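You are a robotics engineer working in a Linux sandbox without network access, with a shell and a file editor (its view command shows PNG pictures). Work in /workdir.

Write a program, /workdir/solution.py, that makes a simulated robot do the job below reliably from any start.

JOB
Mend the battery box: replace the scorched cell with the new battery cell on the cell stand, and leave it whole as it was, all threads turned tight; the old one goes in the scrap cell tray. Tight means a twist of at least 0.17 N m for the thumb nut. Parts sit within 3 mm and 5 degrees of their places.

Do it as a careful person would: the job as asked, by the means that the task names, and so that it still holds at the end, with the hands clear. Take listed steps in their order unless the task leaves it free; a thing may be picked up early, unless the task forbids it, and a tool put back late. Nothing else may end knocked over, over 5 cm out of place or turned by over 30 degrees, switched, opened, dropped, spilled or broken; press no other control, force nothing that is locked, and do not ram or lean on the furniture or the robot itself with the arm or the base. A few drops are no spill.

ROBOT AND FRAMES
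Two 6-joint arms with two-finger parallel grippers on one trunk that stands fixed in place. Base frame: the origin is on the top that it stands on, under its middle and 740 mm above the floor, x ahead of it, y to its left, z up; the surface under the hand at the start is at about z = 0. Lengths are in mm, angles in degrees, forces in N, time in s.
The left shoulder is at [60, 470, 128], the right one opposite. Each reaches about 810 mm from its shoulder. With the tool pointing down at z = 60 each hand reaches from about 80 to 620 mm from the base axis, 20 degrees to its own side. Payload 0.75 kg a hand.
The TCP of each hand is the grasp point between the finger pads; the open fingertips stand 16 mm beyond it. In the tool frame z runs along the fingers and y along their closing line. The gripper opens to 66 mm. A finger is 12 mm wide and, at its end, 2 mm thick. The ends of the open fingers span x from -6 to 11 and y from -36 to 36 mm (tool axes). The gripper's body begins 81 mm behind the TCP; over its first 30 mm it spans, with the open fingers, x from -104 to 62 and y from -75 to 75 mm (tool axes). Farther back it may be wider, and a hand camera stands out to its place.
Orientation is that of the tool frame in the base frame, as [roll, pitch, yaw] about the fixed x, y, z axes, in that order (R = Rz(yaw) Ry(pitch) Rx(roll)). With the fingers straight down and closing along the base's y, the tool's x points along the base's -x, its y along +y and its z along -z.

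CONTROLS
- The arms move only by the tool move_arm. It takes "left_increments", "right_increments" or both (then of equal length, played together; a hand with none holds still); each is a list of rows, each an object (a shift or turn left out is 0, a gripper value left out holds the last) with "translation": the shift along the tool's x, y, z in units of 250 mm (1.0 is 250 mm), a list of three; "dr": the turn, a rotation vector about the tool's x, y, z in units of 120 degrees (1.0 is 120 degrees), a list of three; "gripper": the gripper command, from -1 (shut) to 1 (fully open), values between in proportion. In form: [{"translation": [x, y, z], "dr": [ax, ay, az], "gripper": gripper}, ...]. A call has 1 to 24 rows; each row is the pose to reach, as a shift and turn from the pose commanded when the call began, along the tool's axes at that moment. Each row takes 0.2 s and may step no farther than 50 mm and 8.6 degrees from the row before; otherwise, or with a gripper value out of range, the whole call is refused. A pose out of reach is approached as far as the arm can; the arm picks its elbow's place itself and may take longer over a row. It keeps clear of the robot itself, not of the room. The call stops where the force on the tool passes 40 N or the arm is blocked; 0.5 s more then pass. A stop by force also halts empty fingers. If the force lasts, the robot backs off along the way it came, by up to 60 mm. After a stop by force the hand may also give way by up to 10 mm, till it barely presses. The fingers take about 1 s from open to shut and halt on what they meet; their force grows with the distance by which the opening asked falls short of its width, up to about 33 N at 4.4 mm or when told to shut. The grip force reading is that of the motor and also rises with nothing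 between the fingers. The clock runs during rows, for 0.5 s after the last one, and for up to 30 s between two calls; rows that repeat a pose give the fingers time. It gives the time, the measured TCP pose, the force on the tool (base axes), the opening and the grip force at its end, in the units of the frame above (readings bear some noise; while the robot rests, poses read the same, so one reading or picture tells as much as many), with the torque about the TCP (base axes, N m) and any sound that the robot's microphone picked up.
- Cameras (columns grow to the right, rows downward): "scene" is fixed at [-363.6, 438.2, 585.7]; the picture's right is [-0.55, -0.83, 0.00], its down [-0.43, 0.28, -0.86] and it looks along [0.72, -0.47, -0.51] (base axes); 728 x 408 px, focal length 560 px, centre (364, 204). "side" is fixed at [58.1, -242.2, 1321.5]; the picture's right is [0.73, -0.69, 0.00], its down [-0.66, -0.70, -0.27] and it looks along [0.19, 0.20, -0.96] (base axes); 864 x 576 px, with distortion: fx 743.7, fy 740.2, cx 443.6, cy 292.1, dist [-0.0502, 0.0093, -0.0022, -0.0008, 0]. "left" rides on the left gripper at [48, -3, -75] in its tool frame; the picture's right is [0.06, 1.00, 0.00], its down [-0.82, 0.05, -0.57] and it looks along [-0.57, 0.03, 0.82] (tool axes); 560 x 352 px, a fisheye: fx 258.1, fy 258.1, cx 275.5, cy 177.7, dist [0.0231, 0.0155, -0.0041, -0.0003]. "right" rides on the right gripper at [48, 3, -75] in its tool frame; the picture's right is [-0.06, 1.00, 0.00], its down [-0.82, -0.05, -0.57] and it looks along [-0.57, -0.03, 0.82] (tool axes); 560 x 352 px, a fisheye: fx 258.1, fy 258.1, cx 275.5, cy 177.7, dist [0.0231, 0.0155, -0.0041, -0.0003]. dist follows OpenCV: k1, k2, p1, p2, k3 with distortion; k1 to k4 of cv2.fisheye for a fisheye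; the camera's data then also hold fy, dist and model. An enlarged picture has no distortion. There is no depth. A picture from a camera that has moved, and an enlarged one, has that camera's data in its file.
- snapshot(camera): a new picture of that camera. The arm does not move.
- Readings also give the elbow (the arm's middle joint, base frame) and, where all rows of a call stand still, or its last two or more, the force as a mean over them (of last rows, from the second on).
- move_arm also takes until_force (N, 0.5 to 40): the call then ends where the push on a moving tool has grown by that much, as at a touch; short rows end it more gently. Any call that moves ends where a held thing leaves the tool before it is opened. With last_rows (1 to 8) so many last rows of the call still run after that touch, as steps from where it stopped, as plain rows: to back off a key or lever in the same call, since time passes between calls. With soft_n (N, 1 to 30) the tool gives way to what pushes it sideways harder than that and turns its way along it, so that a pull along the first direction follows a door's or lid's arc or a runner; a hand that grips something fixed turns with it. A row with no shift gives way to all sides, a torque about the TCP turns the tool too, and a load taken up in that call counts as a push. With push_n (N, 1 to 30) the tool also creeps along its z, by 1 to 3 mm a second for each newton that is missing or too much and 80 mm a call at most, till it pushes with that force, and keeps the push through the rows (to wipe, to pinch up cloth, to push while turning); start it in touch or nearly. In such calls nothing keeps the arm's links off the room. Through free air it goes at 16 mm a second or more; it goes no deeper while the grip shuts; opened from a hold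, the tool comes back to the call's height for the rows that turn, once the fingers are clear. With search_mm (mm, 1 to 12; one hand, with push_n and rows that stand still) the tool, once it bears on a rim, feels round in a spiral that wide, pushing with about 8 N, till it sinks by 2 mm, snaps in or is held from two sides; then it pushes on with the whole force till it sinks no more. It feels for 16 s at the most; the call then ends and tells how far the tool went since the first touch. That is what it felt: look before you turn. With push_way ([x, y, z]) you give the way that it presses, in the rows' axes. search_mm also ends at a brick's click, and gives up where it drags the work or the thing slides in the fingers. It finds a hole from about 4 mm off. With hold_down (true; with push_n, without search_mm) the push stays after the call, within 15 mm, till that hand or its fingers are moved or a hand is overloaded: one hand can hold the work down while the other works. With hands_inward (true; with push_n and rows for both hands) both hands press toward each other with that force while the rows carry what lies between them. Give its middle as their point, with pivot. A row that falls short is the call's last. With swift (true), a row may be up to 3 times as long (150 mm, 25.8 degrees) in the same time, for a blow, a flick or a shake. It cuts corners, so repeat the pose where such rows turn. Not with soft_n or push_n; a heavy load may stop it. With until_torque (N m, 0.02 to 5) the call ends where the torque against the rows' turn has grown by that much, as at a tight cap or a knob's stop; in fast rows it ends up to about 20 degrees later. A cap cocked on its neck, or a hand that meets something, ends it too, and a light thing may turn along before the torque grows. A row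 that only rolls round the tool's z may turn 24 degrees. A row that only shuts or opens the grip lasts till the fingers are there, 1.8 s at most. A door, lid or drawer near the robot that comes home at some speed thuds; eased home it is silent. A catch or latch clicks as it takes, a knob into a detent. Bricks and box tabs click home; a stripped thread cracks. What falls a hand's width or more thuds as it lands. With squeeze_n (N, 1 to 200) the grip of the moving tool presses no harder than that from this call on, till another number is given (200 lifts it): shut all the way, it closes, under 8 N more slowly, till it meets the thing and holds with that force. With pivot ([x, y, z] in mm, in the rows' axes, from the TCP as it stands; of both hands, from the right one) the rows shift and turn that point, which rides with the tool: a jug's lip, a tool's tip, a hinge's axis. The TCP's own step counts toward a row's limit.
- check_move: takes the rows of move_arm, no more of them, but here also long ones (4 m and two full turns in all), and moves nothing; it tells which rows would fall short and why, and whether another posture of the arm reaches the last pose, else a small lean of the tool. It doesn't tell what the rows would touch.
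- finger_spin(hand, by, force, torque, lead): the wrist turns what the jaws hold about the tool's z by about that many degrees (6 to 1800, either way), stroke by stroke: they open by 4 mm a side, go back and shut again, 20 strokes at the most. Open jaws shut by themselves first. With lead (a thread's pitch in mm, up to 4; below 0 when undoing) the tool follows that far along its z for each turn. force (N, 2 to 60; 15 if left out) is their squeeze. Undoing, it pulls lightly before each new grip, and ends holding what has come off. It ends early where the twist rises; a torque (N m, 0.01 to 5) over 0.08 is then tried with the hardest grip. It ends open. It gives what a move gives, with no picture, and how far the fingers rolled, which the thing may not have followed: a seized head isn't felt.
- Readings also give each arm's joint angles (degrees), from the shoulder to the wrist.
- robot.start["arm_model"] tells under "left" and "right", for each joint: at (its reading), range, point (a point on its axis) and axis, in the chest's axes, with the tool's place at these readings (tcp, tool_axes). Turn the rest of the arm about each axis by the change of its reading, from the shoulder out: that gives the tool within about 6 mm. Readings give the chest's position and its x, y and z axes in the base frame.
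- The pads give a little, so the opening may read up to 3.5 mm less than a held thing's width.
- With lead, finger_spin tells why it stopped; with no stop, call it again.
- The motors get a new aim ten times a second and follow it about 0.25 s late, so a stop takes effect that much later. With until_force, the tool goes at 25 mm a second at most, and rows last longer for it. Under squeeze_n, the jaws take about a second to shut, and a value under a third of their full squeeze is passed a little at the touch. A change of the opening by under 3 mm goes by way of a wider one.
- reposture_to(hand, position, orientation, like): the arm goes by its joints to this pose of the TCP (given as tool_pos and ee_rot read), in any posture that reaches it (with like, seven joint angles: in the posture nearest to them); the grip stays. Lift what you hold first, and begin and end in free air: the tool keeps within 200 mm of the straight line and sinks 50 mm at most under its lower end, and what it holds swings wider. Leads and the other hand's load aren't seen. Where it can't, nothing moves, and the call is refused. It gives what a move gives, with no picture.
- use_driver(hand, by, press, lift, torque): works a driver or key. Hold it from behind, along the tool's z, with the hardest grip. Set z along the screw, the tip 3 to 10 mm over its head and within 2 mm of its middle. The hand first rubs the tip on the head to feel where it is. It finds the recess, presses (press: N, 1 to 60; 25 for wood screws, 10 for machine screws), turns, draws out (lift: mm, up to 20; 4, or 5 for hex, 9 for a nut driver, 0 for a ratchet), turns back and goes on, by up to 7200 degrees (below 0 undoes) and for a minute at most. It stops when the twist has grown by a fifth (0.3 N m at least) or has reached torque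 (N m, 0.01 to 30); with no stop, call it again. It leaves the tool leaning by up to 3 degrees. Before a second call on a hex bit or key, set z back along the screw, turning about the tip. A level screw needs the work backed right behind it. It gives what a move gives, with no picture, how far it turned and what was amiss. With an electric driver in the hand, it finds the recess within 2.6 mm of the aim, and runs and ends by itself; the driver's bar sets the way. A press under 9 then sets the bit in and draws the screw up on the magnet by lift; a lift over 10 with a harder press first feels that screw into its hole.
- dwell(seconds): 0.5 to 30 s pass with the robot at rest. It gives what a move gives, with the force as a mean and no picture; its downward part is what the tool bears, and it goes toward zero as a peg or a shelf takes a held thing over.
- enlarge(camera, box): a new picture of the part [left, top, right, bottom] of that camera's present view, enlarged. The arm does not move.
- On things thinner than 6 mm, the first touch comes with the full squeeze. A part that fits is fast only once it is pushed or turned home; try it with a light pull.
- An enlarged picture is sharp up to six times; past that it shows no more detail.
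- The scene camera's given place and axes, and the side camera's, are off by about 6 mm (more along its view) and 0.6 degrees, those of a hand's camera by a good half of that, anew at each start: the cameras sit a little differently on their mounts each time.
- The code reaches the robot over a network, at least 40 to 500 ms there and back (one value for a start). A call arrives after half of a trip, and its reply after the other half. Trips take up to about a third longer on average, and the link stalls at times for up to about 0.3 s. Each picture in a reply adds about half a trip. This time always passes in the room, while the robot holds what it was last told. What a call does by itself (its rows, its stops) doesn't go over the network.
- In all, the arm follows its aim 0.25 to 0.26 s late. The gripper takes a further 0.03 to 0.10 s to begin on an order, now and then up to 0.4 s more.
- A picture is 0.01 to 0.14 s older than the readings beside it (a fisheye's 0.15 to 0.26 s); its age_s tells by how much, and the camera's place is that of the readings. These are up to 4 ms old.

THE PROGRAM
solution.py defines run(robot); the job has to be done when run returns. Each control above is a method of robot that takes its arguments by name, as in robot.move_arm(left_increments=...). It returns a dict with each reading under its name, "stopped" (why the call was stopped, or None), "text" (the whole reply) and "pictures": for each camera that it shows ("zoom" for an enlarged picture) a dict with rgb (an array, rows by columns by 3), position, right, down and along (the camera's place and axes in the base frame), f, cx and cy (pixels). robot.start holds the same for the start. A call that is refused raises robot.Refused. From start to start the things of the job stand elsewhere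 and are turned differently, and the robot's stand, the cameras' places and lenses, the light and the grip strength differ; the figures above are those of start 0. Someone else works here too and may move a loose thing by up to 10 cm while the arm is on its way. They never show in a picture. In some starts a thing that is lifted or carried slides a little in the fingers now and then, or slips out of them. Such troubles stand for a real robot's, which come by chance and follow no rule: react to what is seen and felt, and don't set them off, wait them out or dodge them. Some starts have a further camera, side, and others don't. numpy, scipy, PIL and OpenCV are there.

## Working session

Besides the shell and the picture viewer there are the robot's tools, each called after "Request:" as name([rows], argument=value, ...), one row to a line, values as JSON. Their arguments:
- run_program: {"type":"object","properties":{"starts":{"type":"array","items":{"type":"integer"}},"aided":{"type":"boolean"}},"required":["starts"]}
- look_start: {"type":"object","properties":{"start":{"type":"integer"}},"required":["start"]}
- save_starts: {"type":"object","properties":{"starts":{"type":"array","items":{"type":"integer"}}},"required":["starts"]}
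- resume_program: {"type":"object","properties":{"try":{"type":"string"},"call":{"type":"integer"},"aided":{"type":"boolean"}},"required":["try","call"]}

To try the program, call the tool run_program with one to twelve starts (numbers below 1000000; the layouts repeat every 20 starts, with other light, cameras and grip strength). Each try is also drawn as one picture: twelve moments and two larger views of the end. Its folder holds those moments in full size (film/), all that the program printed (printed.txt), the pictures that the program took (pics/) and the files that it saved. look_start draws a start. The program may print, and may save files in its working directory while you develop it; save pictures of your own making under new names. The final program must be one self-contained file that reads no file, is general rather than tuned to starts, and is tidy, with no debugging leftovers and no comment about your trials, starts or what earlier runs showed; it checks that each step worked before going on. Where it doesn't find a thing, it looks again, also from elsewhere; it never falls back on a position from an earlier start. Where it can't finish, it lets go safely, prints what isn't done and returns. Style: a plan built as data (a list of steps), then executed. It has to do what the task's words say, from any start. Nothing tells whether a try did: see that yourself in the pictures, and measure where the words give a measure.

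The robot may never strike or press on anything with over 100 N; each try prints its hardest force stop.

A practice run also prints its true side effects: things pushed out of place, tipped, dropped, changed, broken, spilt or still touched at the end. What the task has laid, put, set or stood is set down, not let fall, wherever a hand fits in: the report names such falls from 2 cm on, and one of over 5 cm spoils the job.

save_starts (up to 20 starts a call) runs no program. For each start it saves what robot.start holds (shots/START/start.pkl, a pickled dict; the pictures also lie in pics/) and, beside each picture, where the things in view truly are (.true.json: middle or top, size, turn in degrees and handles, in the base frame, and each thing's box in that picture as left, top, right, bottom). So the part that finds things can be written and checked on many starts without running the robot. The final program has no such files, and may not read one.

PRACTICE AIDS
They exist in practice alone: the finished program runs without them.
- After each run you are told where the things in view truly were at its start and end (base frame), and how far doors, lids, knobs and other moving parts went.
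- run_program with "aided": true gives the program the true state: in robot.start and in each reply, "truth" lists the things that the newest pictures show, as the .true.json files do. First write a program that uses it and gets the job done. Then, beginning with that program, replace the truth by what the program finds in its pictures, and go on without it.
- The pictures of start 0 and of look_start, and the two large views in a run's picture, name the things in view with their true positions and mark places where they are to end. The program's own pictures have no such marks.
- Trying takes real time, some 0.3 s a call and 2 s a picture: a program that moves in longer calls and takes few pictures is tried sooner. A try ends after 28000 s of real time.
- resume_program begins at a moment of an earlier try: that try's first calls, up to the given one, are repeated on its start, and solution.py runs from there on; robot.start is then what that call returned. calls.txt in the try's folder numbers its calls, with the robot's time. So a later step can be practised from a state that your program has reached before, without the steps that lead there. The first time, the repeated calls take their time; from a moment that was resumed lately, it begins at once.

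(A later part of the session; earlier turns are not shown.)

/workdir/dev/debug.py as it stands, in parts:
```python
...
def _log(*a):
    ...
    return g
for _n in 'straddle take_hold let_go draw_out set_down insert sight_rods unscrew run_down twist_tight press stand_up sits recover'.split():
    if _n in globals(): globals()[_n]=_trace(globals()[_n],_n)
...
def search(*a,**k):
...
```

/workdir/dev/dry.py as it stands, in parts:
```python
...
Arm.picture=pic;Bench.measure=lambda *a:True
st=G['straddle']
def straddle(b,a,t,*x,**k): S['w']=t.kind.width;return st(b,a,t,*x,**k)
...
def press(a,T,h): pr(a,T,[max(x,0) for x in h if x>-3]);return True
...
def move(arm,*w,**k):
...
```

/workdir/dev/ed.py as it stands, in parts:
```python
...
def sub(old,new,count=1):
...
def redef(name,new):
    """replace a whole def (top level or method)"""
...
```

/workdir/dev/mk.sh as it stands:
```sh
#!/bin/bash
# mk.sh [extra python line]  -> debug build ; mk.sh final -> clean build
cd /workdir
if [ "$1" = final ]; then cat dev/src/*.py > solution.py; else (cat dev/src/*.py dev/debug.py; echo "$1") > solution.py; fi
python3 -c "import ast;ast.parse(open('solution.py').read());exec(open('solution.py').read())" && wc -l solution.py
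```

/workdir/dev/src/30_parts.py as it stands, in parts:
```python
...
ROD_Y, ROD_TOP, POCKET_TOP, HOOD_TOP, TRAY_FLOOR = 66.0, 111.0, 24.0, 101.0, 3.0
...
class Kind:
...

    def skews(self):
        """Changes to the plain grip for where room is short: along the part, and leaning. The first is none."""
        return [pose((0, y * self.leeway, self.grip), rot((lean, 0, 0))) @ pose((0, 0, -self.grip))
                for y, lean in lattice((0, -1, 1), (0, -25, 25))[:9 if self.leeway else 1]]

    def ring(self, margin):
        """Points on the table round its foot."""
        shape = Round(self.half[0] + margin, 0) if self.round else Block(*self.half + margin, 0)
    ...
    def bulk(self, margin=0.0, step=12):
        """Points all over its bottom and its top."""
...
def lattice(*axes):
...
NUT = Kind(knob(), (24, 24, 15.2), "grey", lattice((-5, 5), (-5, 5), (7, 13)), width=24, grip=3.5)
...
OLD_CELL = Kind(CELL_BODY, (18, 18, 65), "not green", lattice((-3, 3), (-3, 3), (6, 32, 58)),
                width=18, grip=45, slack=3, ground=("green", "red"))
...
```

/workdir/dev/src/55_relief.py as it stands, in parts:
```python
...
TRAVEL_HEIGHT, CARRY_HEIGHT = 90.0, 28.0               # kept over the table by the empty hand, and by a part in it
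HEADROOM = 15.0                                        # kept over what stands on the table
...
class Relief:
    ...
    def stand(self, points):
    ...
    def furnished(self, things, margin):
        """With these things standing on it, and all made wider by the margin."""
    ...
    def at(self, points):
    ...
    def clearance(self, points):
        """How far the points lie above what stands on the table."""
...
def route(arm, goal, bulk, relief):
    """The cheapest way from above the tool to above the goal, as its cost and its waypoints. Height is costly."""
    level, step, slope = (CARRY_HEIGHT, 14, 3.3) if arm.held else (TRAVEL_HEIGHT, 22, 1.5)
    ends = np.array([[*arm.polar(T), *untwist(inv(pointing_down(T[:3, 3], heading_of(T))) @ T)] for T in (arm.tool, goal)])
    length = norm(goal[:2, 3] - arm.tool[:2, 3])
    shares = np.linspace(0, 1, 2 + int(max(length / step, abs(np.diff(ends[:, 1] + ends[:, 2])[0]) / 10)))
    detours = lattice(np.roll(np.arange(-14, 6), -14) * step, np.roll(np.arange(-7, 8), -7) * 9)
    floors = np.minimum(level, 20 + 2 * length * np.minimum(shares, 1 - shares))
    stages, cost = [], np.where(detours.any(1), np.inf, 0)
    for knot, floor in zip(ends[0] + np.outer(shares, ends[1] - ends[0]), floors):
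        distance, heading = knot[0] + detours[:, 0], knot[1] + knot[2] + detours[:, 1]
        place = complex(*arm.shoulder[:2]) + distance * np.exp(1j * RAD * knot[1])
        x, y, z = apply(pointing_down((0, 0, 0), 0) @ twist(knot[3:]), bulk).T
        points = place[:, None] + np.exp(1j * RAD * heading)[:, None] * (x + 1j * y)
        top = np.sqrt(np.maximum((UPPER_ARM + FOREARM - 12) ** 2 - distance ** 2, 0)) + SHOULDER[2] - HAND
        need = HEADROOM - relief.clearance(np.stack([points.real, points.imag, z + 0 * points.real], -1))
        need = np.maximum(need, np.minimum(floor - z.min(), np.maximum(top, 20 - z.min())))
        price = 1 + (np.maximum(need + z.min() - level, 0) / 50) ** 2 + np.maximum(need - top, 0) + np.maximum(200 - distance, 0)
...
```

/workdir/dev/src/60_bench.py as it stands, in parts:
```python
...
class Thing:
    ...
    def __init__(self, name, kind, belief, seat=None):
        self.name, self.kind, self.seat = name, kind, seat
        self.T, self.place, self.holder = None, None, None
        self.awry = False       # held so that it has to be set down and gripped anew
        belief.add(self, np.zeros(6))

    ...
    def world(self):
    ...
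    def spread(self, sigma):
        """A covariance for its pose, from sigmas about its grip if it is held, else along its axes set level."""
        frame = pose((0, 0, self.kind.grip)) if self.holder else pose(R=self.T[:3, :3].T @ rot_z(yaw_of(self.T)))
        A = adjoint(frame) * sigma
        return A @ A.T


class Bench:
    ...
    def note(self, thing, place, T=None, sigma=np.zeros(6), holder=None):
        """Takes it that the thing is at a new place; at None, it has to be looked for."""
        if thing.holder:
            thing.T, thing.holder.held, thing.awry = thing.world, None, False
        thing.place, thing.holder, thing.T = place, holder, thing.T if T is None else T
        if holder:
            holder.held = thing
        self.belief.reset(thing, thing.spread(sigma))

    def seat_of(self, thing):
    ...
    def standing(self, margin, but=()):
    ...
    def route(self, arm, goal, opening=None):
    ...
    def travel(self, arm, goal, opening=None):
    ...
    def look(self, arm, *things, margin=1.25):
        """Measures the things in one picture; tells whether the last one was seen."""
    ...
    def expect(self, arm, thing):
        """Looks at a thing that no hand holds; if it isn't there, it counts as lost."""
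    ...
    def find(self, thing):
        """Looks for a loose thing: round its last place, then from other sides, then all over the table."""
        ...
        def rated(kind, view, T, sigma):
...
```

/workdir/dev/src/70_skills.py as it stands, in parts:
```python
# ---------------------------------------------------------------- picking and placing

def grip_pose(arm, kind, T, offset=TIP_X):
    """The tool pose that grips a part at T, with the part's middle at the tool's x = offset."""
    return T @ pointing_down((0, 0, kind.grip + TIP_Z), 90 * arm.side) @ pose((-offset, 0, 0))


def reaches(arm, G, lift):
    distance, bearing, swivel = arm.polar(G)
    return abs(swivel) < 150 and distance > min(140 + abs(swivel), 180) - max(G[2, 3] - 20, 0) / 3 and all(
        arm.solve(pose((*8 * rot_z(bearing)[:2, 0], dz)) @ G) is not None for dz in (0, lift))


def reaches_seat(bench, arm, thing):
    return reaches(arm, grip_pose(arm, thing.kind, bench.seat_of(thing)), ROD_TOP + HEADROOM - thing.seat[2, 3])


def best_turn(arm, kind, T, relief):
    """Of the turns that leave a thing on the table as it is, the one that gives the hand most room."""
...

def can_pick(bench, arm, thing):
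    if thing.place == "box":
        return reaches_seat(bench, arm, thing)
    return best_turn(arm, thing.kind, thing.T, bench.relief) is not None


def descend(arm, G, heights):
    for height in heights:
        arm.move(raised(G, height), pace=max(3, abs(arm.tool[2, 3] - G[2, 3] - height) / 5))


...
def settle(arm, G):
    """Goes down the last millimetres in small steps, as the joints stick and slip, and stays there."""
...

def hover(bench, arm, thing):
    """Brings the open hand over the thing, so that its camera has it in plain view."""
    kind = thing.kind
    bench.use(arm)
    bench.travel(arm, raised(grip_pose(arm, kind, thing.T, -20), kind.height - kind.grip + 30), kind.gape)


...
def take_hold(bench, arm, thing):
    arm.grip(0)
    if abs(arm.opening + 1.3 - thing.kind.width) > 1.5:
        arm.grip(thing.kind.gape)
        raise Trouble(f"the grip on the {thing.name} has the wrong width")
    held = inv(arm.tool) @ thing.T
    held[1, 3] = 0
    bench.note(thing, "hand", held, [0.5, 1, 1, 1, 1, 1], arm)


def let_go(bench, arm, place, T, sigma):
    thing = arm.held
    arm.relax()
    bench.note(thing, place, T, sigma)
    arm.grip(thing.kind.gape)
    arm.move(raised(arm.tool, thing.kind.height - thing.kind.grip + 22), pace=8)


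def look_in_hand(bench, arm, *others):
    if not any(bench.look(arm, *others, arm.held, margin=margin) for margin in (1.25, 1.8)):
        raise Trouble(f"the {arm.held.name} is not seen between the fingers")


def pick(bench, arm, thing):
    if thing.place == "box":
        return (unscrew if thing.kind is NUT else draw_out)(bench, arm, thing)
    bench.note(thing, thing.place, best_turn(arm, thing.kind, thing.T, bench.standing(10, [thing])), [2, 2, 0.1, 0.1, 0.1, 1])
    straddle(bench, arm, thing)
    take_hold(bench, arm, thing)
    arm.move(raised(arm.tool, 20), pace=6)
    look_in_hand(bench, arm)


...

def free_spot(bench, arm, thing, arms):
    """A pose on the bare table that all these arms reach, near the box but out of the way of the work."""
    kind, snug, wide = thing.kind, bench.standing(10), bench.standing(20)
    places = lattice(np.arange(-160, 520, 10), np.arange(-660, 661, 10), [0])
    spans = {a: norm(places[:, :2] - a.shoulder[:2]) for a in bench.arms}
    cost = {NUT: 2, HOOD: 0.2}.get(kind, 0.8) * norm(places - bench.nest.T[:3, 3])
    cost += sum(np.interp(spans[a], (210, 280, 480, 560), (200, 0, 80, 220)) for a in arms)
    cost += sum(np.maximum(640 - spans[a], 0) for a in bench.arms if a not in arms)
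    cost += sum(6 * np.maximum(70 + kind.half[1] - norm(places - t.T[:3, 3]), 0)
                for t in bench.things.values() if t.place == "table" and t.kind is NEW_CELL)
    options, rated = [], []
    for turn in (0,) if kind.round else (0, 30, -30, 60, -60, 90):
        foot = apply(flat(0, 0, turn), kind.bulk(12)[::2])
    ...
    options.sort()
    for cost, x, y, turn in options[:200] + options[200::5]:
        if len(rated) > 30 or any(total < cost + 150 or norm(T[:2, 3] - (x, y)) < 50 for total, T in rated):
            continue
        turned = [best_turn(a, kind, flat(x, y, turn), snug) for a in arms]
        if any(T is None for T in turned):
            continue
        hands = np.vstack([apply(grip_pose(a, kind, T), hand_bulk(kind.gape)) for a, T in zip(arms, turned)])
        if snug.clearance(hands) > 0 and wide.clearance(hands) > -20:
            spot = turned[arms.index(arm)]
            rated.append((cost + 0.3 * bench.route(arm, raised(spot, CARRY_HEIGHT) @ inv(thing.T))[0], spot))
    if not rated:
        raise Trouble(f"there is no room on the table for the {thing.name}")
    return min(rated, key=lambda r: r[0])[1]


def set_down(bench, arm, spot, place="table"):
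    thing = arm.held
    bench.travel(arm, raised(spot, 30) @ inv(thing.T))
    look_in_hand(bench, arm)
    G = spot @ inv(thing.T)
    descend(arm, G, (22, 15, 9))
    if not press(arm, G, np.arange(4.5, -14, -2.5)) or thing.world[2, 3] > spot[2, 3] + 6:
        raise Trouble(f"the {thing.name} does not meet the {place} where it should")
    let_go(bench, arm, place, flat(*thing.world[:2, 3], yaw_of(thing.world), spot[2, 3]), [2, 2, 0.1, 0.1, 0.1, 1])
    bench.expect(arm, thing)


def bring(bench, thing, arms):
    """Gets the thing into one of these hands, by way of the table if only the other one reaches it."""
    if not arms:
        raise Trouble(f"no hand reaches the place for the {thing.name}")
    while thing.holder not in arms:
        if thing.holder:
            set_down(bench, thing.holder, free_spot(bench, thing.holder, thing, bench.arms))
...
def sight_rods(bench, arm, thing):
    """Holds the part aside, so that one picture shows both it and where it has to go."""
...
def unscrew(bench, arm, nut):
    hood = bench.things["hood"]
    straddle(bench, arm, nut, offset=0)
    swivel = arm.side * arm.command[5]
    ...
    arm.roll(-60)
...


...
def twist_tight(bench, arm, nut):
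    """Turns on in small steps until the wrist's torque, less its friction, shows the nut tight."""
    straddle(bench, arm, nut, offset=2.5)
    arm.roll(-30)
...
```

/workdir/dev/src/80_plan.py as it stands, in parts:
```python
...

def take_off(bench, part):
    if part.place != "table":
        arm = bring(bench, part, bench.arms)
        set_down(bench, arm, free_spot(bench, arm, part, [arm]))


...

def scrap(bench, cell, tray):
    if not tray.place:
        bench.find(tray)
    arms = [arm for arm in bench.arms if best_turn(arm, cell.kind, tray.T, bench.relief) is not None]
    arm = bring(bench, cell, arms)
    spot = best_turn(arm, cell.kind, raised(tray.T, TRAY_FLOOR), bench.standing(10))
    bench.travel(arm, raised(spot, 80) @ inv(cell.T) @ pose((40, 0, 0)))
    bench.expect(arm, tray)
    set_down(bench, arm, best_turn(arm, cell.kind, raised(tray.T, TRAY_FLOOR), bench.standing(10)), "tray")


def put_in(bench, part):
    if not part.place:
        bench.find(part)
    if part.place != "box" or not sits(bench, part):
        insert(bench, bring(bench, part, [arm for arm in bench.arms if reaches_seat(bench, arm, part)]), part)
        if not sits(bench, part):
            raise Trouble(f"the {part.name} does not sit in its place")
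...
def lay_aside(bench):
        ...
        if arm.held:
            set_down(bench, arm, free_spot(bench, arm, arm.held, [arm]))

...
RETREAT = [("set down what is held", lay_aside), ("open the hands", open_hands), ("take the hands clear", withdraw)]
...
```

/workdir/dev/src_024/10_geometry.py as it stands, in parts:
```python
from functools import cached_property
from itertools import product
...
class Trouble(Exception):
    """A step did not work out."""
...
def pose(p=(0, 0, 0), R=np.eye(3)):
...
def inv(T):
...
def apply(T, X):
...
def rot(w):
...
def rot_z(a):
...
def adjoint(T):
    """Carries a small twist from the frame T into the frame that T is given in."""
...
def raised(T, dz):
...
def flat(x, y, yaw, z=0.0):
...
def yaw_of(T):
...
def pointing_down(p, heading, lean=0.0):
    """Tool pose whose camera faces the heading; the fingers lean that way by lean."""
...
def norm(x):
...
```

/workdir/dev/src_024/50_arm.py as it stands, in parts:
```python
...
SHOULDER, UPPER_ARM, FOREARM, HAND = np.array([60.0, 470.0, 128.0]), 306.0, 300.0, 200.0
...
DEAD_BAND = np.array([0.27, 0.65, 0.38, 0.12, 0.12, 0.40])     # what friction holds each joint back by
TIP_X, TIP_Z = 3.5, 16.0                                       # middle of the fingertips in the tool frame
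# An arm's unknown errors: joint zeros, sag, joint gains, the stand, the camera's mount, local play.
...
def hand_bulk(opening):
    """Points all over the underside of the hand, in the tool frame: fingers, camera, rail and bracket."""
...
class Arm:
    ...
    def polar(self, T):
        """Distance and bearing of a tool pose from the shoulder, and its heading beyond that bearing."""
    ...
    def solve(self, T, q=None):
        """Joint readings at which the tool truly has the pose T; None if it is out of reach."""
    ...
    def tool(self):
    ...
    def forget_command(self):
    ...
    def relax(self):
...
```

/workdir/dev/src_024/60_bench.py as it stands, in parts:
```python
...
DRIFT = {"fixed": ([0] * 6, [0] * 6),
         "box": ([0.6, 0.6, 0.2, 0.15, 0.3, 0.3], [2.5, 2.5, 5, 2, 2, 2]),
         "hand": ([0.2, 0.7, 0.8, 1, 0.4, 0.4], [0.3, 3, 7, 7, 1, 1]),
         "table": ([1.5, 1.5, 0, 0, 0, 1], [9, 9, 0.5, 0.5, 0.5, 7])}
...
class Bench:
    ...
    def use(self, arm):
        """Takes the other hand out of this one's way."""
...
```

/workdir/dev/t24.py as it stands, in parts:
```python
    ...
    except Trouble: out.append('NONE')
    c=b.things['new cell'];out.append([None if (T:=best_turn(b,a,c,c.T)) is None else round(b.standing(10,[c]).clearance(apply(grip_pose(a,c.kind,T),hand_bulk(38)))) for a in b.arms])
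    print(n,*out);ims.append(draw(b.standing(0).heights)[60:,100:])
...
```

```bash
cd /workdir/dev; cat > /tmp/e.py <<'E'
from ed import *
redef('skews','''
    def skews(self):
        """Changes to the plain grip for where room is short: along the part, leaning, from its other end."""
        ways = lattice((0, -25, 25), range(0, 360, 360 if self.round else self.period), (0, -1, 1))
        return [pose((0, y * self.leeway, self.grip), rot_z(turn) @ rot((lean, 0, 0))) @ pose((0, 0, -self.grip))
                for lean, turn, y in ways[1:] if self.leeway or not (lean or y)]
''')
sub('''        self.awry = False       # held so that it has to be set down and gripped anew
''','''        self.awry = False       # held so that it has to be set down and gripped anew before it can go in
        self.misses = 0         # grips tried in vain where it lies now
''')
sub('''        frame = pose((0, 0, self.kind.grip)) if self.holder else pose(R=self.T[:3, :3].T @ rot_z(yaw_of(self.T)))
        A = adjoint(frame) * sigma
''','''        level = pose(R=self.T[:3, :3].T @ rot_z(yaw_of(self.T)))
        A = adjoint(pose(apply(inv(self.T), FINGERTIPS)) if self.holder else level) * sigma
''')
sub('''        thing.place, thing.holder, thing.T = place, holder, thing.T if T is None else T
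''','''        thing.misses *= place == thing.place
        thing.place, thing.holder, thing.T = place, holder, thing.T if T is None else T
''')
sub('''TIP_X, TIP_Z = 3.5, 16.0                                       # middle of the fingertips in the tool frame''',
'''FINGERTIPS = np.array([3.5, 0.0, 16.0])                        # their middle, in the tool frame''')
sub('''    shares = np.linspace(0, 1, 2 + int(max(length / step, abs(np.diff(ends[:, 1] + ends[:, 2])[0]) / 10)))
''','''    change = ends[1] - ends[0]
    shares = np.linspace(0, 1, 2 + int(max(length / step, abs(change[1] + change[2]) / 10, norm(change[3:]) / 10)))
''')
sub('np.outer(shares, ends[1] - ends[0])','np.outer(shares, change)')
redef('grip_pose','''
def plain_grip(arm, kind, offset=FINGERTIPS[0]):
    """The tool's pose in the frame of a part that it grips, with the part's middle at the tool's x = offset."""
    heading = 90 if kind.lean else 90 * arm.side
    return pointing_down((0, 0, kind.grip), heading, kind.lean) @ pose((-offset, 0, -FINGERTIPS[2]))
''')
redef('reaches','''
def reaches(arm, G, lift):
    """Whether the hand gets to G and above it, clear of its own shoulder and with its wrist well bent."""
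    distance, bearing, swivel = arm.polar(G @ pose((0, 0, -HAND / 2)))
    postures = (arm.solve(pose((*8 * rot_z(bearing)[:2, 0], dz)) @ G) for dz in (0, lift))
    return (abs(swivel) < 150 and distance > min(140 + abs(swivel), 180) - max(G[2, 3] - 20, 0) / 3
            and all(q is not None and q[4] > 28 for q in postures))
''')
redef('reaches_seat','''
def reaches_seat(bench, arm, thing):
    G = bench.seat_of(thing) @ plain_grip(arm, thing.kind.upright)
    return reaches(arm, G, ROD_TOP + HEADROOM - thing.seat[2, 3])
''')
redef('best_turn','''
def holds(arm, kind, T, relief, grips=None, any_turn=False):
    """Ways to hold a part at T with one of these grips, the roomiest first. A round part counts as turned any way."""
    grips, wider, found = grips or [plain_grip(arm, kind)], relief.furnished([], 10), []
    for (rank, grip), turn in product(enumerate(grips), range(0, 360, 20 if kind.round or any_turn else 360)):
        G = T @ flat(0, 0, turn) @ grip
        if all(reaches(arm, G @ back, kind.height - kind.grip + 32) for back in (pose(), STEP_BACK)):
            hand = apply(G, hand_bulk(kind.gape))
            overlap = np.maximum(relief.at(hand) - hand[:, 2], 0).sum()
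            strain = abs(arm.polar(G)[2]) / 50 - min(wider.clearance(hand), 10)
            found.append(Hold(overlap, rank, strain, arm, T @ flat(0, 0, turn), grip))
    return sorted(found, key=lambda hold: hold[:3])
''')
sub('''# ---------------------------------------------------------------- picking and placing
''','''# ---------------------------------------------------------------- picking and placing

STEP_BACK = pose((23.5, 0, 0))          # from a grip to where the hand's camera has all of the part in view
Hold = namedtuple("Hold", "overlap rank strain arm T grip")

''')
sub('from functools import','from collections import namedtuple\nfrom functools import')
sub('''def can_pick(bench, arm, thing):
    if thing.place == "box":
        return reaches_seat(bench, arm, thing)
    return best_turn(arm, thing.kind, thing.T, bench.relief) is not None


''','')
redef('descend','''
def glide(arm, G, heights):
    """Goes in stages to these heights over G; tells whether the way was free."""
    for height in heights:
        arm.move(raised(G, height), pace=max(3, abs(arm.tool[2, 3] - G[2, 3] - height) / 5))
        if arm.tool[2, 3] > G[2, 3] + height + 5 and arm.push > 6:
            arm.relax()
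            arm.forget_command()
            return False
    return True
''')
redef('hover','''
def hover(bench, arm, thing, grip):
    """Brings the open hand over the thing, so that its camera has it in plain view."""
    kind = thing.kind
    bench.use(arm)
    bench.travel(arm, raised(thing.T @ grip @ STEP_BACK, kind.height - kind.grip + 30), kind.gape)
''')
redef('straddle','''
def straddle(bench, arm, thing, grip):
    """Brings the open fingers round the thing."""
    kind = thing.kind
    above, slack = kind.height - kind.grip + 20, np.array([1.5 if kind.round else 3, 1.5, kind.slack])
    hover(bench, arm, thing, grip)
    bench.expect(arm, thing)
    for extra in (0, 0.2, 0.4, 0.8):
        if glide(arm, thing.T @ grip, (above, 14, 8, 3.5)):
            settle(arm, thing.T @ grip)
        bench.expect(arm, thing)
        if (abs(inv(thing.T @ grip) @ arm.tool)[:3, 3] < slack + extra).all():
            return
        above = 20
    raise Trouble(f"the hand does not come to rest at the {thing.name}")
''')
sub('''    held[1, 3] = 0
''','''    held[1, 3] = 0
    if thing.kind.lean:
        righted = thing.kind.lies[thing.kind.lies.index(thing.kind) - 1]
        held, thing.kind, thing.awry = held @ thing.kind.frame @ inv(righted.frame), righted, True
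''')
sub('''    arm.move(raised(arm.tool, thing.kind.height - thing.kind.grip + 22), pace=8)''',
'''    arm.move(raised(arm.tool, T[2, 3] + thing.kind.height + 22 - apply(arm.tool, FINGERTIPS)[2]), pace=8)''')
redef('look_in_hand','''
def sees_held(bench, arm, *others):
    return any(bench.look(arm, *others, arm.held, margin=margin) for margin in (1.25, 1.8))


def look_in_hand(bench, arm, *others):
    if not sees_held(bench, arm, *others):
        arm.held.awry = True
        raise Trouble(f"the {arm.held.name} is not seen as it was gripped")
''')
redef('pick','''
def pick_up(bench, thing, arms):
    """Takes a thing off the table, with one of these hands if it can. Each miss calls for another grip."""
    kind, relief = thing.kind, bench.standing(0, [thing])
    if not kind.grip:
        raise Trouble(f"the {thing.name} lies upside down")
    ways = [hold for arm in bench.arms for hold in
            holds(arm, kind, thing.T, relief, [skew @ plain_grip(arm, kind) for skew in [pose(), *kind.skews()]])]
    if not ways:
        raise Trouble(f"no hand reaches the {thing.name}")
    ways.sort(key=lambda hold: (hold.overlap + 100 * (hold.arm not in arms), hold.rank, hold.arm.polar(thing.T)[0]))
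    hold = ways[thing.misses % len(ways)]
    thing.misses += 1
    bench.note(thing, thing.place, hold.T, [2, 2, 0.1, 0.1, 0.1, 1])
    straddle(bench, hold.arm, thing, hold.grip)
    take_hold(bench, hold.arm, thing)
    thing.awry |= hold.rank > 0
    hold.arm.move(raised(hold.arm.tool, 20), pace=6)
    look_in_hand(bench, hold.arm)


def take_out(bench, thing, arms):
    able = [arm for arm in bench.arms if reaches_seat(bench, arm, thing)]
    if not able:
        raise Trouble(f"no hand reaches the {thing.name}")
    arm = min(able, key=lambda a: (a not in arms, a.polar(thing.T)[0]))
    (unscrew if thing.kind is NUT else draw_out)(bench, arm, thing)
''')
sub('''    straddle(bench, arm, thing)
    take_hold(bench, arm, thing)
    G = arm.tool
    for height in np.arange(4, thing.entry + 14, 7):''','''    straddle(bench, arm, thing, plain_grip(arm, thing.kind))
    gap = max(thing.T[2, 3] - bench.seat_of(thing)[2, 3], 0)
    take_hold(bench, arm, thing)
    G = raised(arm.tool, -gap)
    for height in np.arange(gap + 4, thing.entry + 14, 7):''')
sub('''def free_spot(bench, arm, thing, arms):
    """A pose on the bare table that all these arms reach, near the box but out of the way of the work."""
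    kind, snug, wide = thing.kind, bench.standing(10), bench.standing(20)
''','''def free_spot(bench, arm, taker):
    """Where on the bare table the arm can leave its part for the taker: near the box but out of the way of the work."""
    kind, grip, arms = arm.held.kind, inv(arm.held.T), {arm, taker}
    tight, snug, wide = (bench.standing(margin) for margin in (0, 10, 20))
''')
sub('for turn in (0,) if kind.round else (0, 30, -30, 60, -60, 90):','for turn in [0] if kind.round else range(-180, 180, 30):')
sub('options[:200] + options[200::5]','options[:250] + options[250::5]')
sub('''        turned = [best_turn(a, kind, flat(x, y, turn), snug) for a in arms]
        if any(T is None for T in turned):
            continue
        hands = np.vstack([apply(grip_pose(a, kind, T), hand_bulk(kind.gape)) for a, T in zip(arms, turned)])
        if snug.clearance(hands) > 0 and wide.clearance(hands) > -20:
            spot = turned[arms.index(arm)]
            rated.append((cost + 0.3 * bench.route(arm, raised(spot, CARRY_HEIGHT) @ inv(thing.T))[0], spot))
    if not rated:
        raise Trouble(f"there is no room on the table for the {thing.name}")
''','''        both = holds(arm, kind, flat(x, y, turn), tight, [grip])[:1] + holds(taker, kind, flat(x, y, turn), tight)[:1]
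        hands = [apply(hold.T @ hold.grip, hand_bulk(kind.gape)) for hold in both]
        if len(both) == 2 and all(snug.clearance(hand) > 0 and wide.clearance(hand) > -20 for hand in hands):
            rated.append((cost + 0.3 * bench.route(arm, raised(both[0].T, CARRY_HEIGHT) @ grip)[0], both[0].T))
    if not rated:
        raise Trouble(f"there is no room on the table for the {arm.held.name}")
''')
redef('set_down','''
def set_down(bench, arm, spot, place="table"):
    """Lowers the held part till it bears; by feel alone if it is not seen how it sits in the fingers."""
    thing = arm.held
    bench.travel(arm, raised(spot, 30) @ inv(thing.T))
    seen = sees_held(bench, arm)
    G, heights = spot @ inv(thing.T), (22, 15, 9) if seen else (26,)
    bears = not glide(arm, G, heights) or press(arm, G, np.arange(heights[-1] - 4.5, -14, -2.5))
    if not bears or seen and thing.world[2, 3] > spot[2, 3] + 6:
        bench.relief.stand(apply(spot, thing.kind.bulk() * (1, 1, 0.2)))
        raise Trouble(f"the {thing.name} does not meet the {place} where it should")
    let_go(bench, arm, place, flat(*thing.world[:2, 3], yaw_of(thing.world), spot[2, 3]), [2, 2, 0.1, 0.1, 0.1, 1])
    bench.expect(arm, thing)


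def park(bench, arm, taker=None):
    set_down(bench, arm, free_spot(bench, arm, taker or arm))
''')
redef('bring','''
def bring(bench, thing, arms, neatly=False):
    """Gets the thing into one of these hands, by way of the table if it takes another hand or grip."""
    if not arms:
        raise Trouble(f"no hand reaches the place for the {thing.name}")
    for _ in range(10):
        if thing.holder in arms and not (neatly and thing.awry):
            return thing.holder
        if thing.holder:
            park(bench, thing.holder, thing.holder if thing.holder in arms else arms[0])
        elif thing.place:
            (take_out if thing.place == "box" else pick_up)(bench, thing, arms)
        else:
            bench.find(thing)
    raise Trouble(f"no good grip on the {thing.name} is to be had")
''')
redef('insert','''
def rock(bench, arm, G):
    """Works a part that has caught on the rods to and fro under a light push, and presses on toward G."""
    height = arm.tool[2, 3] - G[2, 3] - 2.5
    for sway in (1.5, -1.5, 0):
        arm.move(pose(sway * bench.carrier.T[:3, 1]) @ raised(G, height), pace=0.7, touching=True)
    arm.relax()
    press(arm, G, np.r_[np.arange(height - 1.5, 0, -5), -2, -5, -8])


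def insert(bench, arm, thing):
    """Lowers a held part to its seat; where it catches on the way, it is eased off and tried a little aside."""
    gap = entry = thing.entry
    sight_rods(bench, arm, thing)
    glide(arm, bench.seat_of(thing) @ inv(thing.T), [entry + 21, entry + 15])
    look_in_hand(bench, arm, bench.nest)
    for aside in np.array([(0, 0), (0, 0), (0, -1), (0, 1), (-1, 0), (1, 0), (0, 0)]):
        G = flat(*aside * (1.3 if gap > entry - 3 else 0.8), 0) @ bench.seat_of(thing) @ inv(thing.T)
        if norm(G[:2, 3] - arm.tool[:2, 3]) > 6:
            break
        glide(arm, G, gap + np.array([9, 5.5, 2.5]))
        press(arm, G, np.r_[np.arange(gap - 1.5, 0, -5), -2, -5, -8])
        if not thing.kind.round and 5 < arm.tool[2, 3] - G[2, 3] < entry - 4:
            rock(bench, arm, G)
        look_in_hand(bench, arm, bench.nest)
        gap = thing.world[2, 3] - bench.seat_of(thing)[2, 3]
        if gap < min(0.62 * entry, 5):
            return let_go(bench, arm, "box", bench.seat_of(thing), DRIFT["box"][0])
    raise Trouble(f"the {thing.name} does not go in")
''')
sub('''    hover(bench, arm, thing)
    if not bench.look''','''    hover(bench, arm, thing, plain_grip(arm, thing.kind))
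    if not bench.look''')
sub('straddle(bench, arm, nut, offset=0)','straddle(bench, arm, nut, plain_grip(arm, NUT, 0))',2)
sub('straddle(bench, arm, nut, offset=2.5)','straddle(bench, arm, nut, plain_grip(arm, NUT, 2.5))')
sub('descend(arm, G,','glide(arm, G,',None)
redef('take_off','''
def take_off(bench, part):
    if part.place != "table":
        park(bench, bring(bench, part, bench.arms))
''')
redef('scrap','''
def scrap(bench, cell, tray):
    def spot():
        ways = holds(arm, cell.kind, raised(tray.T, TRAY_FLOOR), bench.standing(0, [tray]), [inv(cell.T)], True)
        if not ways:
            park(bench, arm)
            raise Trouble(f"the {cell.name} cannot be taken to the tray as it is held")
        return ways[0].T

    if not tray.place:
        bench.find(tray)
    arm = bring(bench, cell, [arm for arm in bench.arms if holds(arm, OLD_CELL, tray.T, bench.relief)])
    bench.travel(arm, raised(spot(), 80) @ inv(cell.T) @ pose((40, 0, 0)))
    bench.expect(arm, tray)
    set_down(bench, arm, spot(), "tray")
''')
sub('''        insert(bench, bring(bench, part, [arm for arm in bench.arms if reaches_seat(bench, arm, part)]), part)
''','''        arms = [arm for arm in bench.arms if reaches_seat(bench, arm, part)]
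        insert(bench, bring(bench, part, arms, neatly=True), part)
''')
sub('set_down(bench, arm, free_spot(bench, arm, arm.held, [arm]))','park(bench, arm)')
E
PYTHONPATH=. python3 /tmp/e.py; grep -n "TIP_X\|TIP_Z\|grip_pose\|best_turn\|descend" src/*.py debug.py t24.py dry.py; cat t24.py; cat load.py; cat ins.py
```

```text
t24.py:35:    c=b.things['new cell'];out.append([None if (T:=best_turn(b,a,c,c.T)) is None else round(b.standing(10,[c]).clearance(apply(grip_pose(a,c.kind,T),hand_bulk(38)))) for a in b.arms])
from load import *
from mos import mosaic
from t22 import draw,relief_of
import time
REAL={5:(18,5),8:(18,8),7:(17,7),2:(18,2),10:(18,10),18:(17,18)}
def fake_bench(n):
    b=Bench(FakeRobot(n));T=truth_of(n);bx=T['battery hood']['centre'];box=flat(bx[0],bx[1],0)
    class V:
        T=np.eye(4)
        def probe(s,c,X): return np.ones(len(X),bool),np.ones(len(X),bool)
    r=Relief.carved([V()],[]);P=lattice(*(c+10*np.arange(k) for c,k in zip(Relief.CORNER,Relief.SIZE)),[0])
    l=T['battery box leaflet'];L=apply(inv(flat(*l['centre'][:2],l['yaw']+90)),P)
    H=np.where((abs(L[:,0])<100)&(abs(L[:,1])<213),np.minimum(280,60+(L[:,0]+100)*7),0)
    H[(P[:,0]<bx[0]-410)|(P[:,0]>bx[0]+430)]=280
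    H[norm(P[:,:2]-(bx[0]-60,bx[1]-240))<32]=40;H[(abs(P[:,0]-bx[0]+275)<35)&(abs(P[:,1]-bx[1]-200)<15)]=20
    H[(P[:,0]<-50)&(P[:,0]>-130)&(abs(P[:,1])>410)]=280
    r.heights=np.maximum(r.heights,H.reshape(Relief.SIZE));b.relief=r;m=r.footprint(apply(box,BOX.bulk(100)))&(P[:,0]>60).reshape(Relief.SIZE);r.heights[m]=np.minimum(r.heights,np.maximum(100,2.8*(L[:,0]+100).reshape(Relief.SIZE)))[m]
    if n in REAL: b.relief=relief_of(*REAL[n])[0]
    b.things['box'].T=box;b.note(b.nest,'fixed',box)
    for t in b.things.values():
        if t.seat is not None: b.note(t,'box',box@t.seat)
    b.note(b.things['tray'],'table',flat(*T['scrap cell tray']['centre'][:2],T['scrap cell tray']['yaw']+90));b.note(b.things['new cell'],'table',flat(*T['battery cell']['centre'][:2],0))
    for a in b.arms: a.q=a.solve(a.home)
    return b
if __name__=='__main__':
  ims=[]
  for n in range(20):
    b=fake_bench(n);out=[];t0=time.time()
    for nm in('left nut','right nut','hood','board','bar','spacer'):
        t=b.things[nm];a=min([a for a in b.arms if can_pick(b,a,t)],key=lambda a:a.polar(t.T)[0])
        try: S=free_spot(b,a,t,[a]);b.note(t,'table',S);out.append('%s(%d,%d,%d)'%(a.name[0],*S[:2,3],yaw_of(S)))
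        except Trouble: out.append('NONE')
    try: out.append(free_spot(b,b.arms[0],b.things['scorched cell'],b.arms)[:2,3])
    except Trouble: out.append('NONE')
    c=b.things['new cell'];out.append([None if (T:=best_turn(b,a,c,c.T)) is None else round(b.standing(10,[c]).clearance(apply(grip_pose(a,c.kind,T),hand_bulk(38)))) for a in b.arms])
    print(n,*out);ims.append(draw(b.standing(0).heights)[60:,100:])
  mosaic(ims,5,330,labels=list(range(20)))
import glob,pickle,numpy as np
np.set_printoptions(precision=2,suppress=True,linewidth=190)
for _f in sorted(glob.glob('/workdir/dev/src/*.py')): exec(compile(open(_f).read(),_f,'exec'))
class FakeRobot:
    def __init__(s,n): s.start=pickle.load(open(f'/workdir/shots/{n}/start.pkl','rb'))
def fake_arm(n=10,h='right'):
    r=FakeRobot(n);return Arm(r,h,Belief(),dict(r.start))
import json
def truth_of(n):
    T={}
    for f in glob.glob(f'/workdir/shots/{n}/**/*.true.json',recursive=True):
        j=json.load(open(f));j=j if isinstance(j,list) else j.get('things',j)
        for t in j:
            t.setdefault('centre',t.get('top'));T[t['name']]=t
    return T
def run_dir(run,start): return glob.glob(f'/workdir/runs/{int(run):03d}_start{start}')[0]
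def pics_of(run,start): return pickle.load(open(run_dir(run,start)+'/pics.pkl','rb'))
def view_of(e):
    v=View(dict(e['cam'],rgb=cv2.imdecode(e['jpg'],1)[:,:,::-1]));v.T=e['T'];v.free=cv2.imdecode(e['free'],0);return v
KINDS={n:k for n,k,_ in INVENTORY}
# insertion statistics: heights at which parts caught
import re,sys,glob,collections
C=collections.defaultdict(list)
for run in sys.argv[1].split(','):
  for f in sorted(glob.glob(f'/workdir/runs/{int(run):03d}_*/log.txt')):
    cur=None;pressed=False
    for l in open(f):
        if '== put' in l and 'scrap' not in l: cur=[];C[l.split('cpu')[0].split()[-1]].append((f.split('start')[1][:-8],cur))
        elif '==' in l: cur=None
        if '> press' in l: pressed=True
        m=re.search(r' hand (ok|FAIL).* at \[(.*?)\]',l)
        if m and pressed and cur is not None: cur.append(round(float(m[2].split()[2])))
        if m: pressed=False
for k,v in C.items(): print(k,len(v),[(s,c[:8]) for s,c in v if len(c)>1])
```

```bash
cd /workdir/dev; python3 - <<'E'
import re,glob,numpy as np
Z=[]
for f in glob.glob('/workdir/runs/02[24]_*/log.txt'):
    for l in open(f):
        m=re.search(r'mv \w \[(.*?)\] h\S+ err \[(.*?)\] F(\S+) o\S+(.*)',l)
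        if m and 'T' not in m[4] and 'top' not in m[4]:
            z=float(m[2].split()[2]);Z.append((z,float(m[3]),f.split('/')[3],l.strip()))
Z.sort(reverse=True);print(len(Z))
for z in Z[:25]: print(z[2],z[3])
E
sed -i 's/set_down insert/set_down rock pick_up insert/; s/ stand_up sits recover/ sits/; s/(.find.,.find_in.)/("find","find_in","identify")/' debug.py
(python3 dry.py 0,2,4,6,8,10,12,14,16,18 > /tmp/d0.txt 2>&1 & python3 dry.py 1,3,5,7,9,11,13,15,17,19 > /tmp/d1.txt 2>&1; wait; cat /tmp/d0.txt /tmp/d1.txt)
```

```text
4903
022_start102 1416.2 c802   mv r [278.6 -33.   56. ] h91 err [ 2.2  1.7 46.7] F-2.2 o40.6
022_start102 1410.6 c799   mv r [278.6 -33.   56. ] h91 err [ 0.9  2.3 46.6] F-2.7 o44.1
022_start102 1399.4 c793   mv r [278.6 -33.   56. ] h91 err [ 0.7  2.4 46.5] F1.8 o42.7
022_start102 1405.0 c796   mv r [278.6 -33.   56. ] h91 err [ 2.9  2.7 46.4] F2.6 o41.6
022_start102 1393.8 c790   mv r [278.6 -33.   56. ] h91 err [ 2.   3.1 46.4] F-3.0 o43.8
024_start204 1094.2 c749   mv r [162.9 -85.7 114.9] h87 err [-0.4  1.7  9.4] F21.1 o39.2
024_start102 1135.9 c609   mv l [302.6  15.  112.3] h-89 err [ 0.8 -0.9  7.5] F11.2 o26.9
024_start204 1092.8 c748   mv r [162.9 -85.7 117.9] h87 err [-0.6  1.3  6.1] F16.0 o39.2
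022_start102 1066.0 c603   mv l [304.2  13.4 142.6] h-89 err [0.5 0.1 5.9] F-4.4 o47.9
024_start102 1415.8 c793   mv r [ 254.  -120.3   61.2] h-70 err [3.6 6.  5.2] F2.7 o43.8
022_start12 415.8 c260   mv r [326.8 -84.2 203.1] h90 err [0.1 0.3 5. ] F-5.3 o39.1
022_start12 655.5 c458   mv l [241.7 -73.5  75. ] h-50 err [ 1.6 -1.1  4.8] F3.3 o38.1
022_start12 1171.7 c870   mv r [326.7 -41.1 168.2] h90 err [-1.  -0.1  4.8] F3.0 o44.4
024_start211 860.8 c546   mv r [ 319.5 -486.8   48. ] h90 err [2.9 1.3 4.8] F-0.3 o47.9
022_start106 1627.7 c968 mv l [269.2 451.7 312. ] h-5 err [-2.2  1.   4.8] F-1.1 o37.8
024_start216 702.1 c347   mv r [290.2  43.4  28.8] h90 err [1.4 2.  4.5] F3.1 o22.9
022_start115 1564.6 c897     mv l [310.4  27.1 135.1] h-91 err [ 1.  -2.1  4.5] F3.1 o44.3
024_start102 1134.4 c608   mv l [302.6  15.  115.3] h-89 err [ 0.7 -0.9  4.4] F4.4 o26.9
024_start102 1119.6 c597   mv l [302.7  15.  137.9] h-89 err [ 0.1 -0.1  4.2] F2.5 o26.9
024_start216 1858.2 c1021mv l [269.2 451.7 312. ] h-5 err [-2.8 -0.4  4.2] F1.7 o37.7
022_start102 348.9 c178     mv r [303.9 -46.8 134.4] h91 err [-0.4  2.5  4.1] F3.3 o44.1
024_start117 1017.4 c601   mv r [153.8  73.3  44. ] h30 err [-2.6 -0.4  4. ] F-0.4 o44.2
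024_start211 977.0 c626 mv l [269.2 451.7 312. ] h-5 err [-2.   1.1  3.9] F4.3 o49.8
022_start7 1660.7 c965 mv l [269.2 451.7 312. ] h-5 err [-1.6  0.4  3.9] F-3.0 o37.9
022_start7 1228.6 c756     mv r [ 158.1 -149.4  149.6] h90 err [1.5 0.9 3.8] F1.5 o22.3
0 True t 1314 838 111 len 3773 cpu 22
2 True t 1344 848 111 len 3733 cpu 20
  high bar 213 [ 172. -105.] [ 390. -637.]
  high spacer 213 [ 172. -110.] [ 288. -497.]
  high spacer 213 [ 279. -485.] [ 111. -121.]
  high bar 245 [ 384. -616.] [ 118. -121.]
4 True t 1378 853 111 len 5583 cpu 52
6 True t 1295 834 111 len 4110 cpu 46
8 True t 1309 814 106 len 3794 cpu 27
10 True t 1327 839 111 len 4294 cpu 25
12 True t 1295 840 111 len 3906 cpu 27
14 True t 1319 843 111 len 3485 cpu 27
  high spacer 194 [ 218. -106.] [ 440. -537.]
  high spacer 196 [ 428. -519.] [ 161. -121.]
16 True t 1340 842 111 len 4899 cpu 89
18 True t 1286 810 106 len 3739 cpu 17
1 True t 1317 839 111 len 3963 cpu 34
3 True t 1327 841 111 len 4009 cpu 26
  high bar 250 [ 220. -109.] [ 280. -647.]
  high spacer 250 [ 222. -112.] [ 210. -647.]
  high spacer 245 [ 212. -630.] [ 161. -121.]
  high bar 295 [ 279. -628.] [ 168. -121.]
5 True t 1363 845 111 len 5872 cpu 49
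7 True t 1353 848 111 len 5167 cpu 46
9 True t 1303 837 111 len 3991 cpu 36
11 True t 1331 848 111 len 4152 cpu 66
13 True t 1317 836 111 len 4615 cpu 61
15 True t 1311 836 111 len 3778 cpu 21
  high spacer 250 [ 213. -118.] [ 440. -587.]
  high spacer 214 [ 430. -567.] [ 161. -121.]
17 True t 1336 842 111 len 4799 cpu 49
19 True t 1291 840 111 len 3867 cpu 29
```

```bash
cd /workdir/dev; cat > x_skew.py <<'E'

_rng=np.random.default_rng()
def _lay(bench,part):
    if not part.place: bench.find(part)
    k=part.kind;lie=k.lies[k.lies.index(k)+1];M=k.frame@inv(lie.frame)
    if not part.holder:
        ways=sorted([h for a in bench.arms for h in holds(a,k,part.T,bench.standing(0,[part]),[M@plain_grip(a,lie)])],key=lambda h:h[:3])
        if not ways or ways[0].overlap>0: _log('NO WAY');return
        h=ways[0];bench.note(part,'table',h.T,[2,2,.1,.1,.1,1]);bench.use(h.arm)
        bench.travel(h.arm,raised(part.T@h.grip,50),k.gape);bench.expect(h.arm,part)
        glide(h.arm,part.T@h.grip,(30,14,8,3.5));settle(h.arm,part.T@h.grip);bench.expect(h.arm,part)
        h.arm.grip(0);T=inv(h.arm.tool)@part.T@M;T[1,3]=0;part.kind=lie;bench.note(part,'hand',T,[.5,1,1,1,1,1],h.arm)
        h.arm.move(raised(h.arm.tool,20),pace=6)
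    park(bench,part.holder)
def _lose(bench,part): bench.note(part,None);part.kind=part.kind.upright
def _neat(bench,part): park(bench,bring(bench,part,bench.arms,True))
def _miss(bench,part): part.misses=int(_rng.integers(1,12));_log('misses',part.misses)
def _perch(bench,part):
    arm=bring(bench,part,bench.arms)
    G=flat(_rng.choice([-3,3]),0,0)@bench.seat_of(part)@inv(part.T);e=part.entry
    glide(arm,G,(e+12,e+6));press(arm,G,(e+2,e-1,e-3));arm.relax();bench.note(part,None);arm.grip(part.kind.gape)
ATTEMPTS=3;RETREAT=[]
def _s(f,n): return (f.__name__+' '+n,f,n)
PLAN=PLAN[:5]+[_s(f,'new cell') for f in(_neat,_lay,_lose,_neat)]+[_s(f,'left nut') for f in(take_off,_lay,_lay,_lose,_neat)]+[_s(take_off,'right nut')]
for _n in('hood','board','bar'): PLAN+=[_s(f,_n) for f in(_perch,take_off,_miss,_neat)[_n=='bar':]]
_at2=attempt
def attempt(b,*a):
    if not _at2(b,*a):
        for s in (('lay',lay_aside),('open',open_hands)): _at2(b,*s)
    return True
E
./mk.sh "$(cat x_skew.py)"; cp -r src src_026
```

```text
1868 solution.py
```

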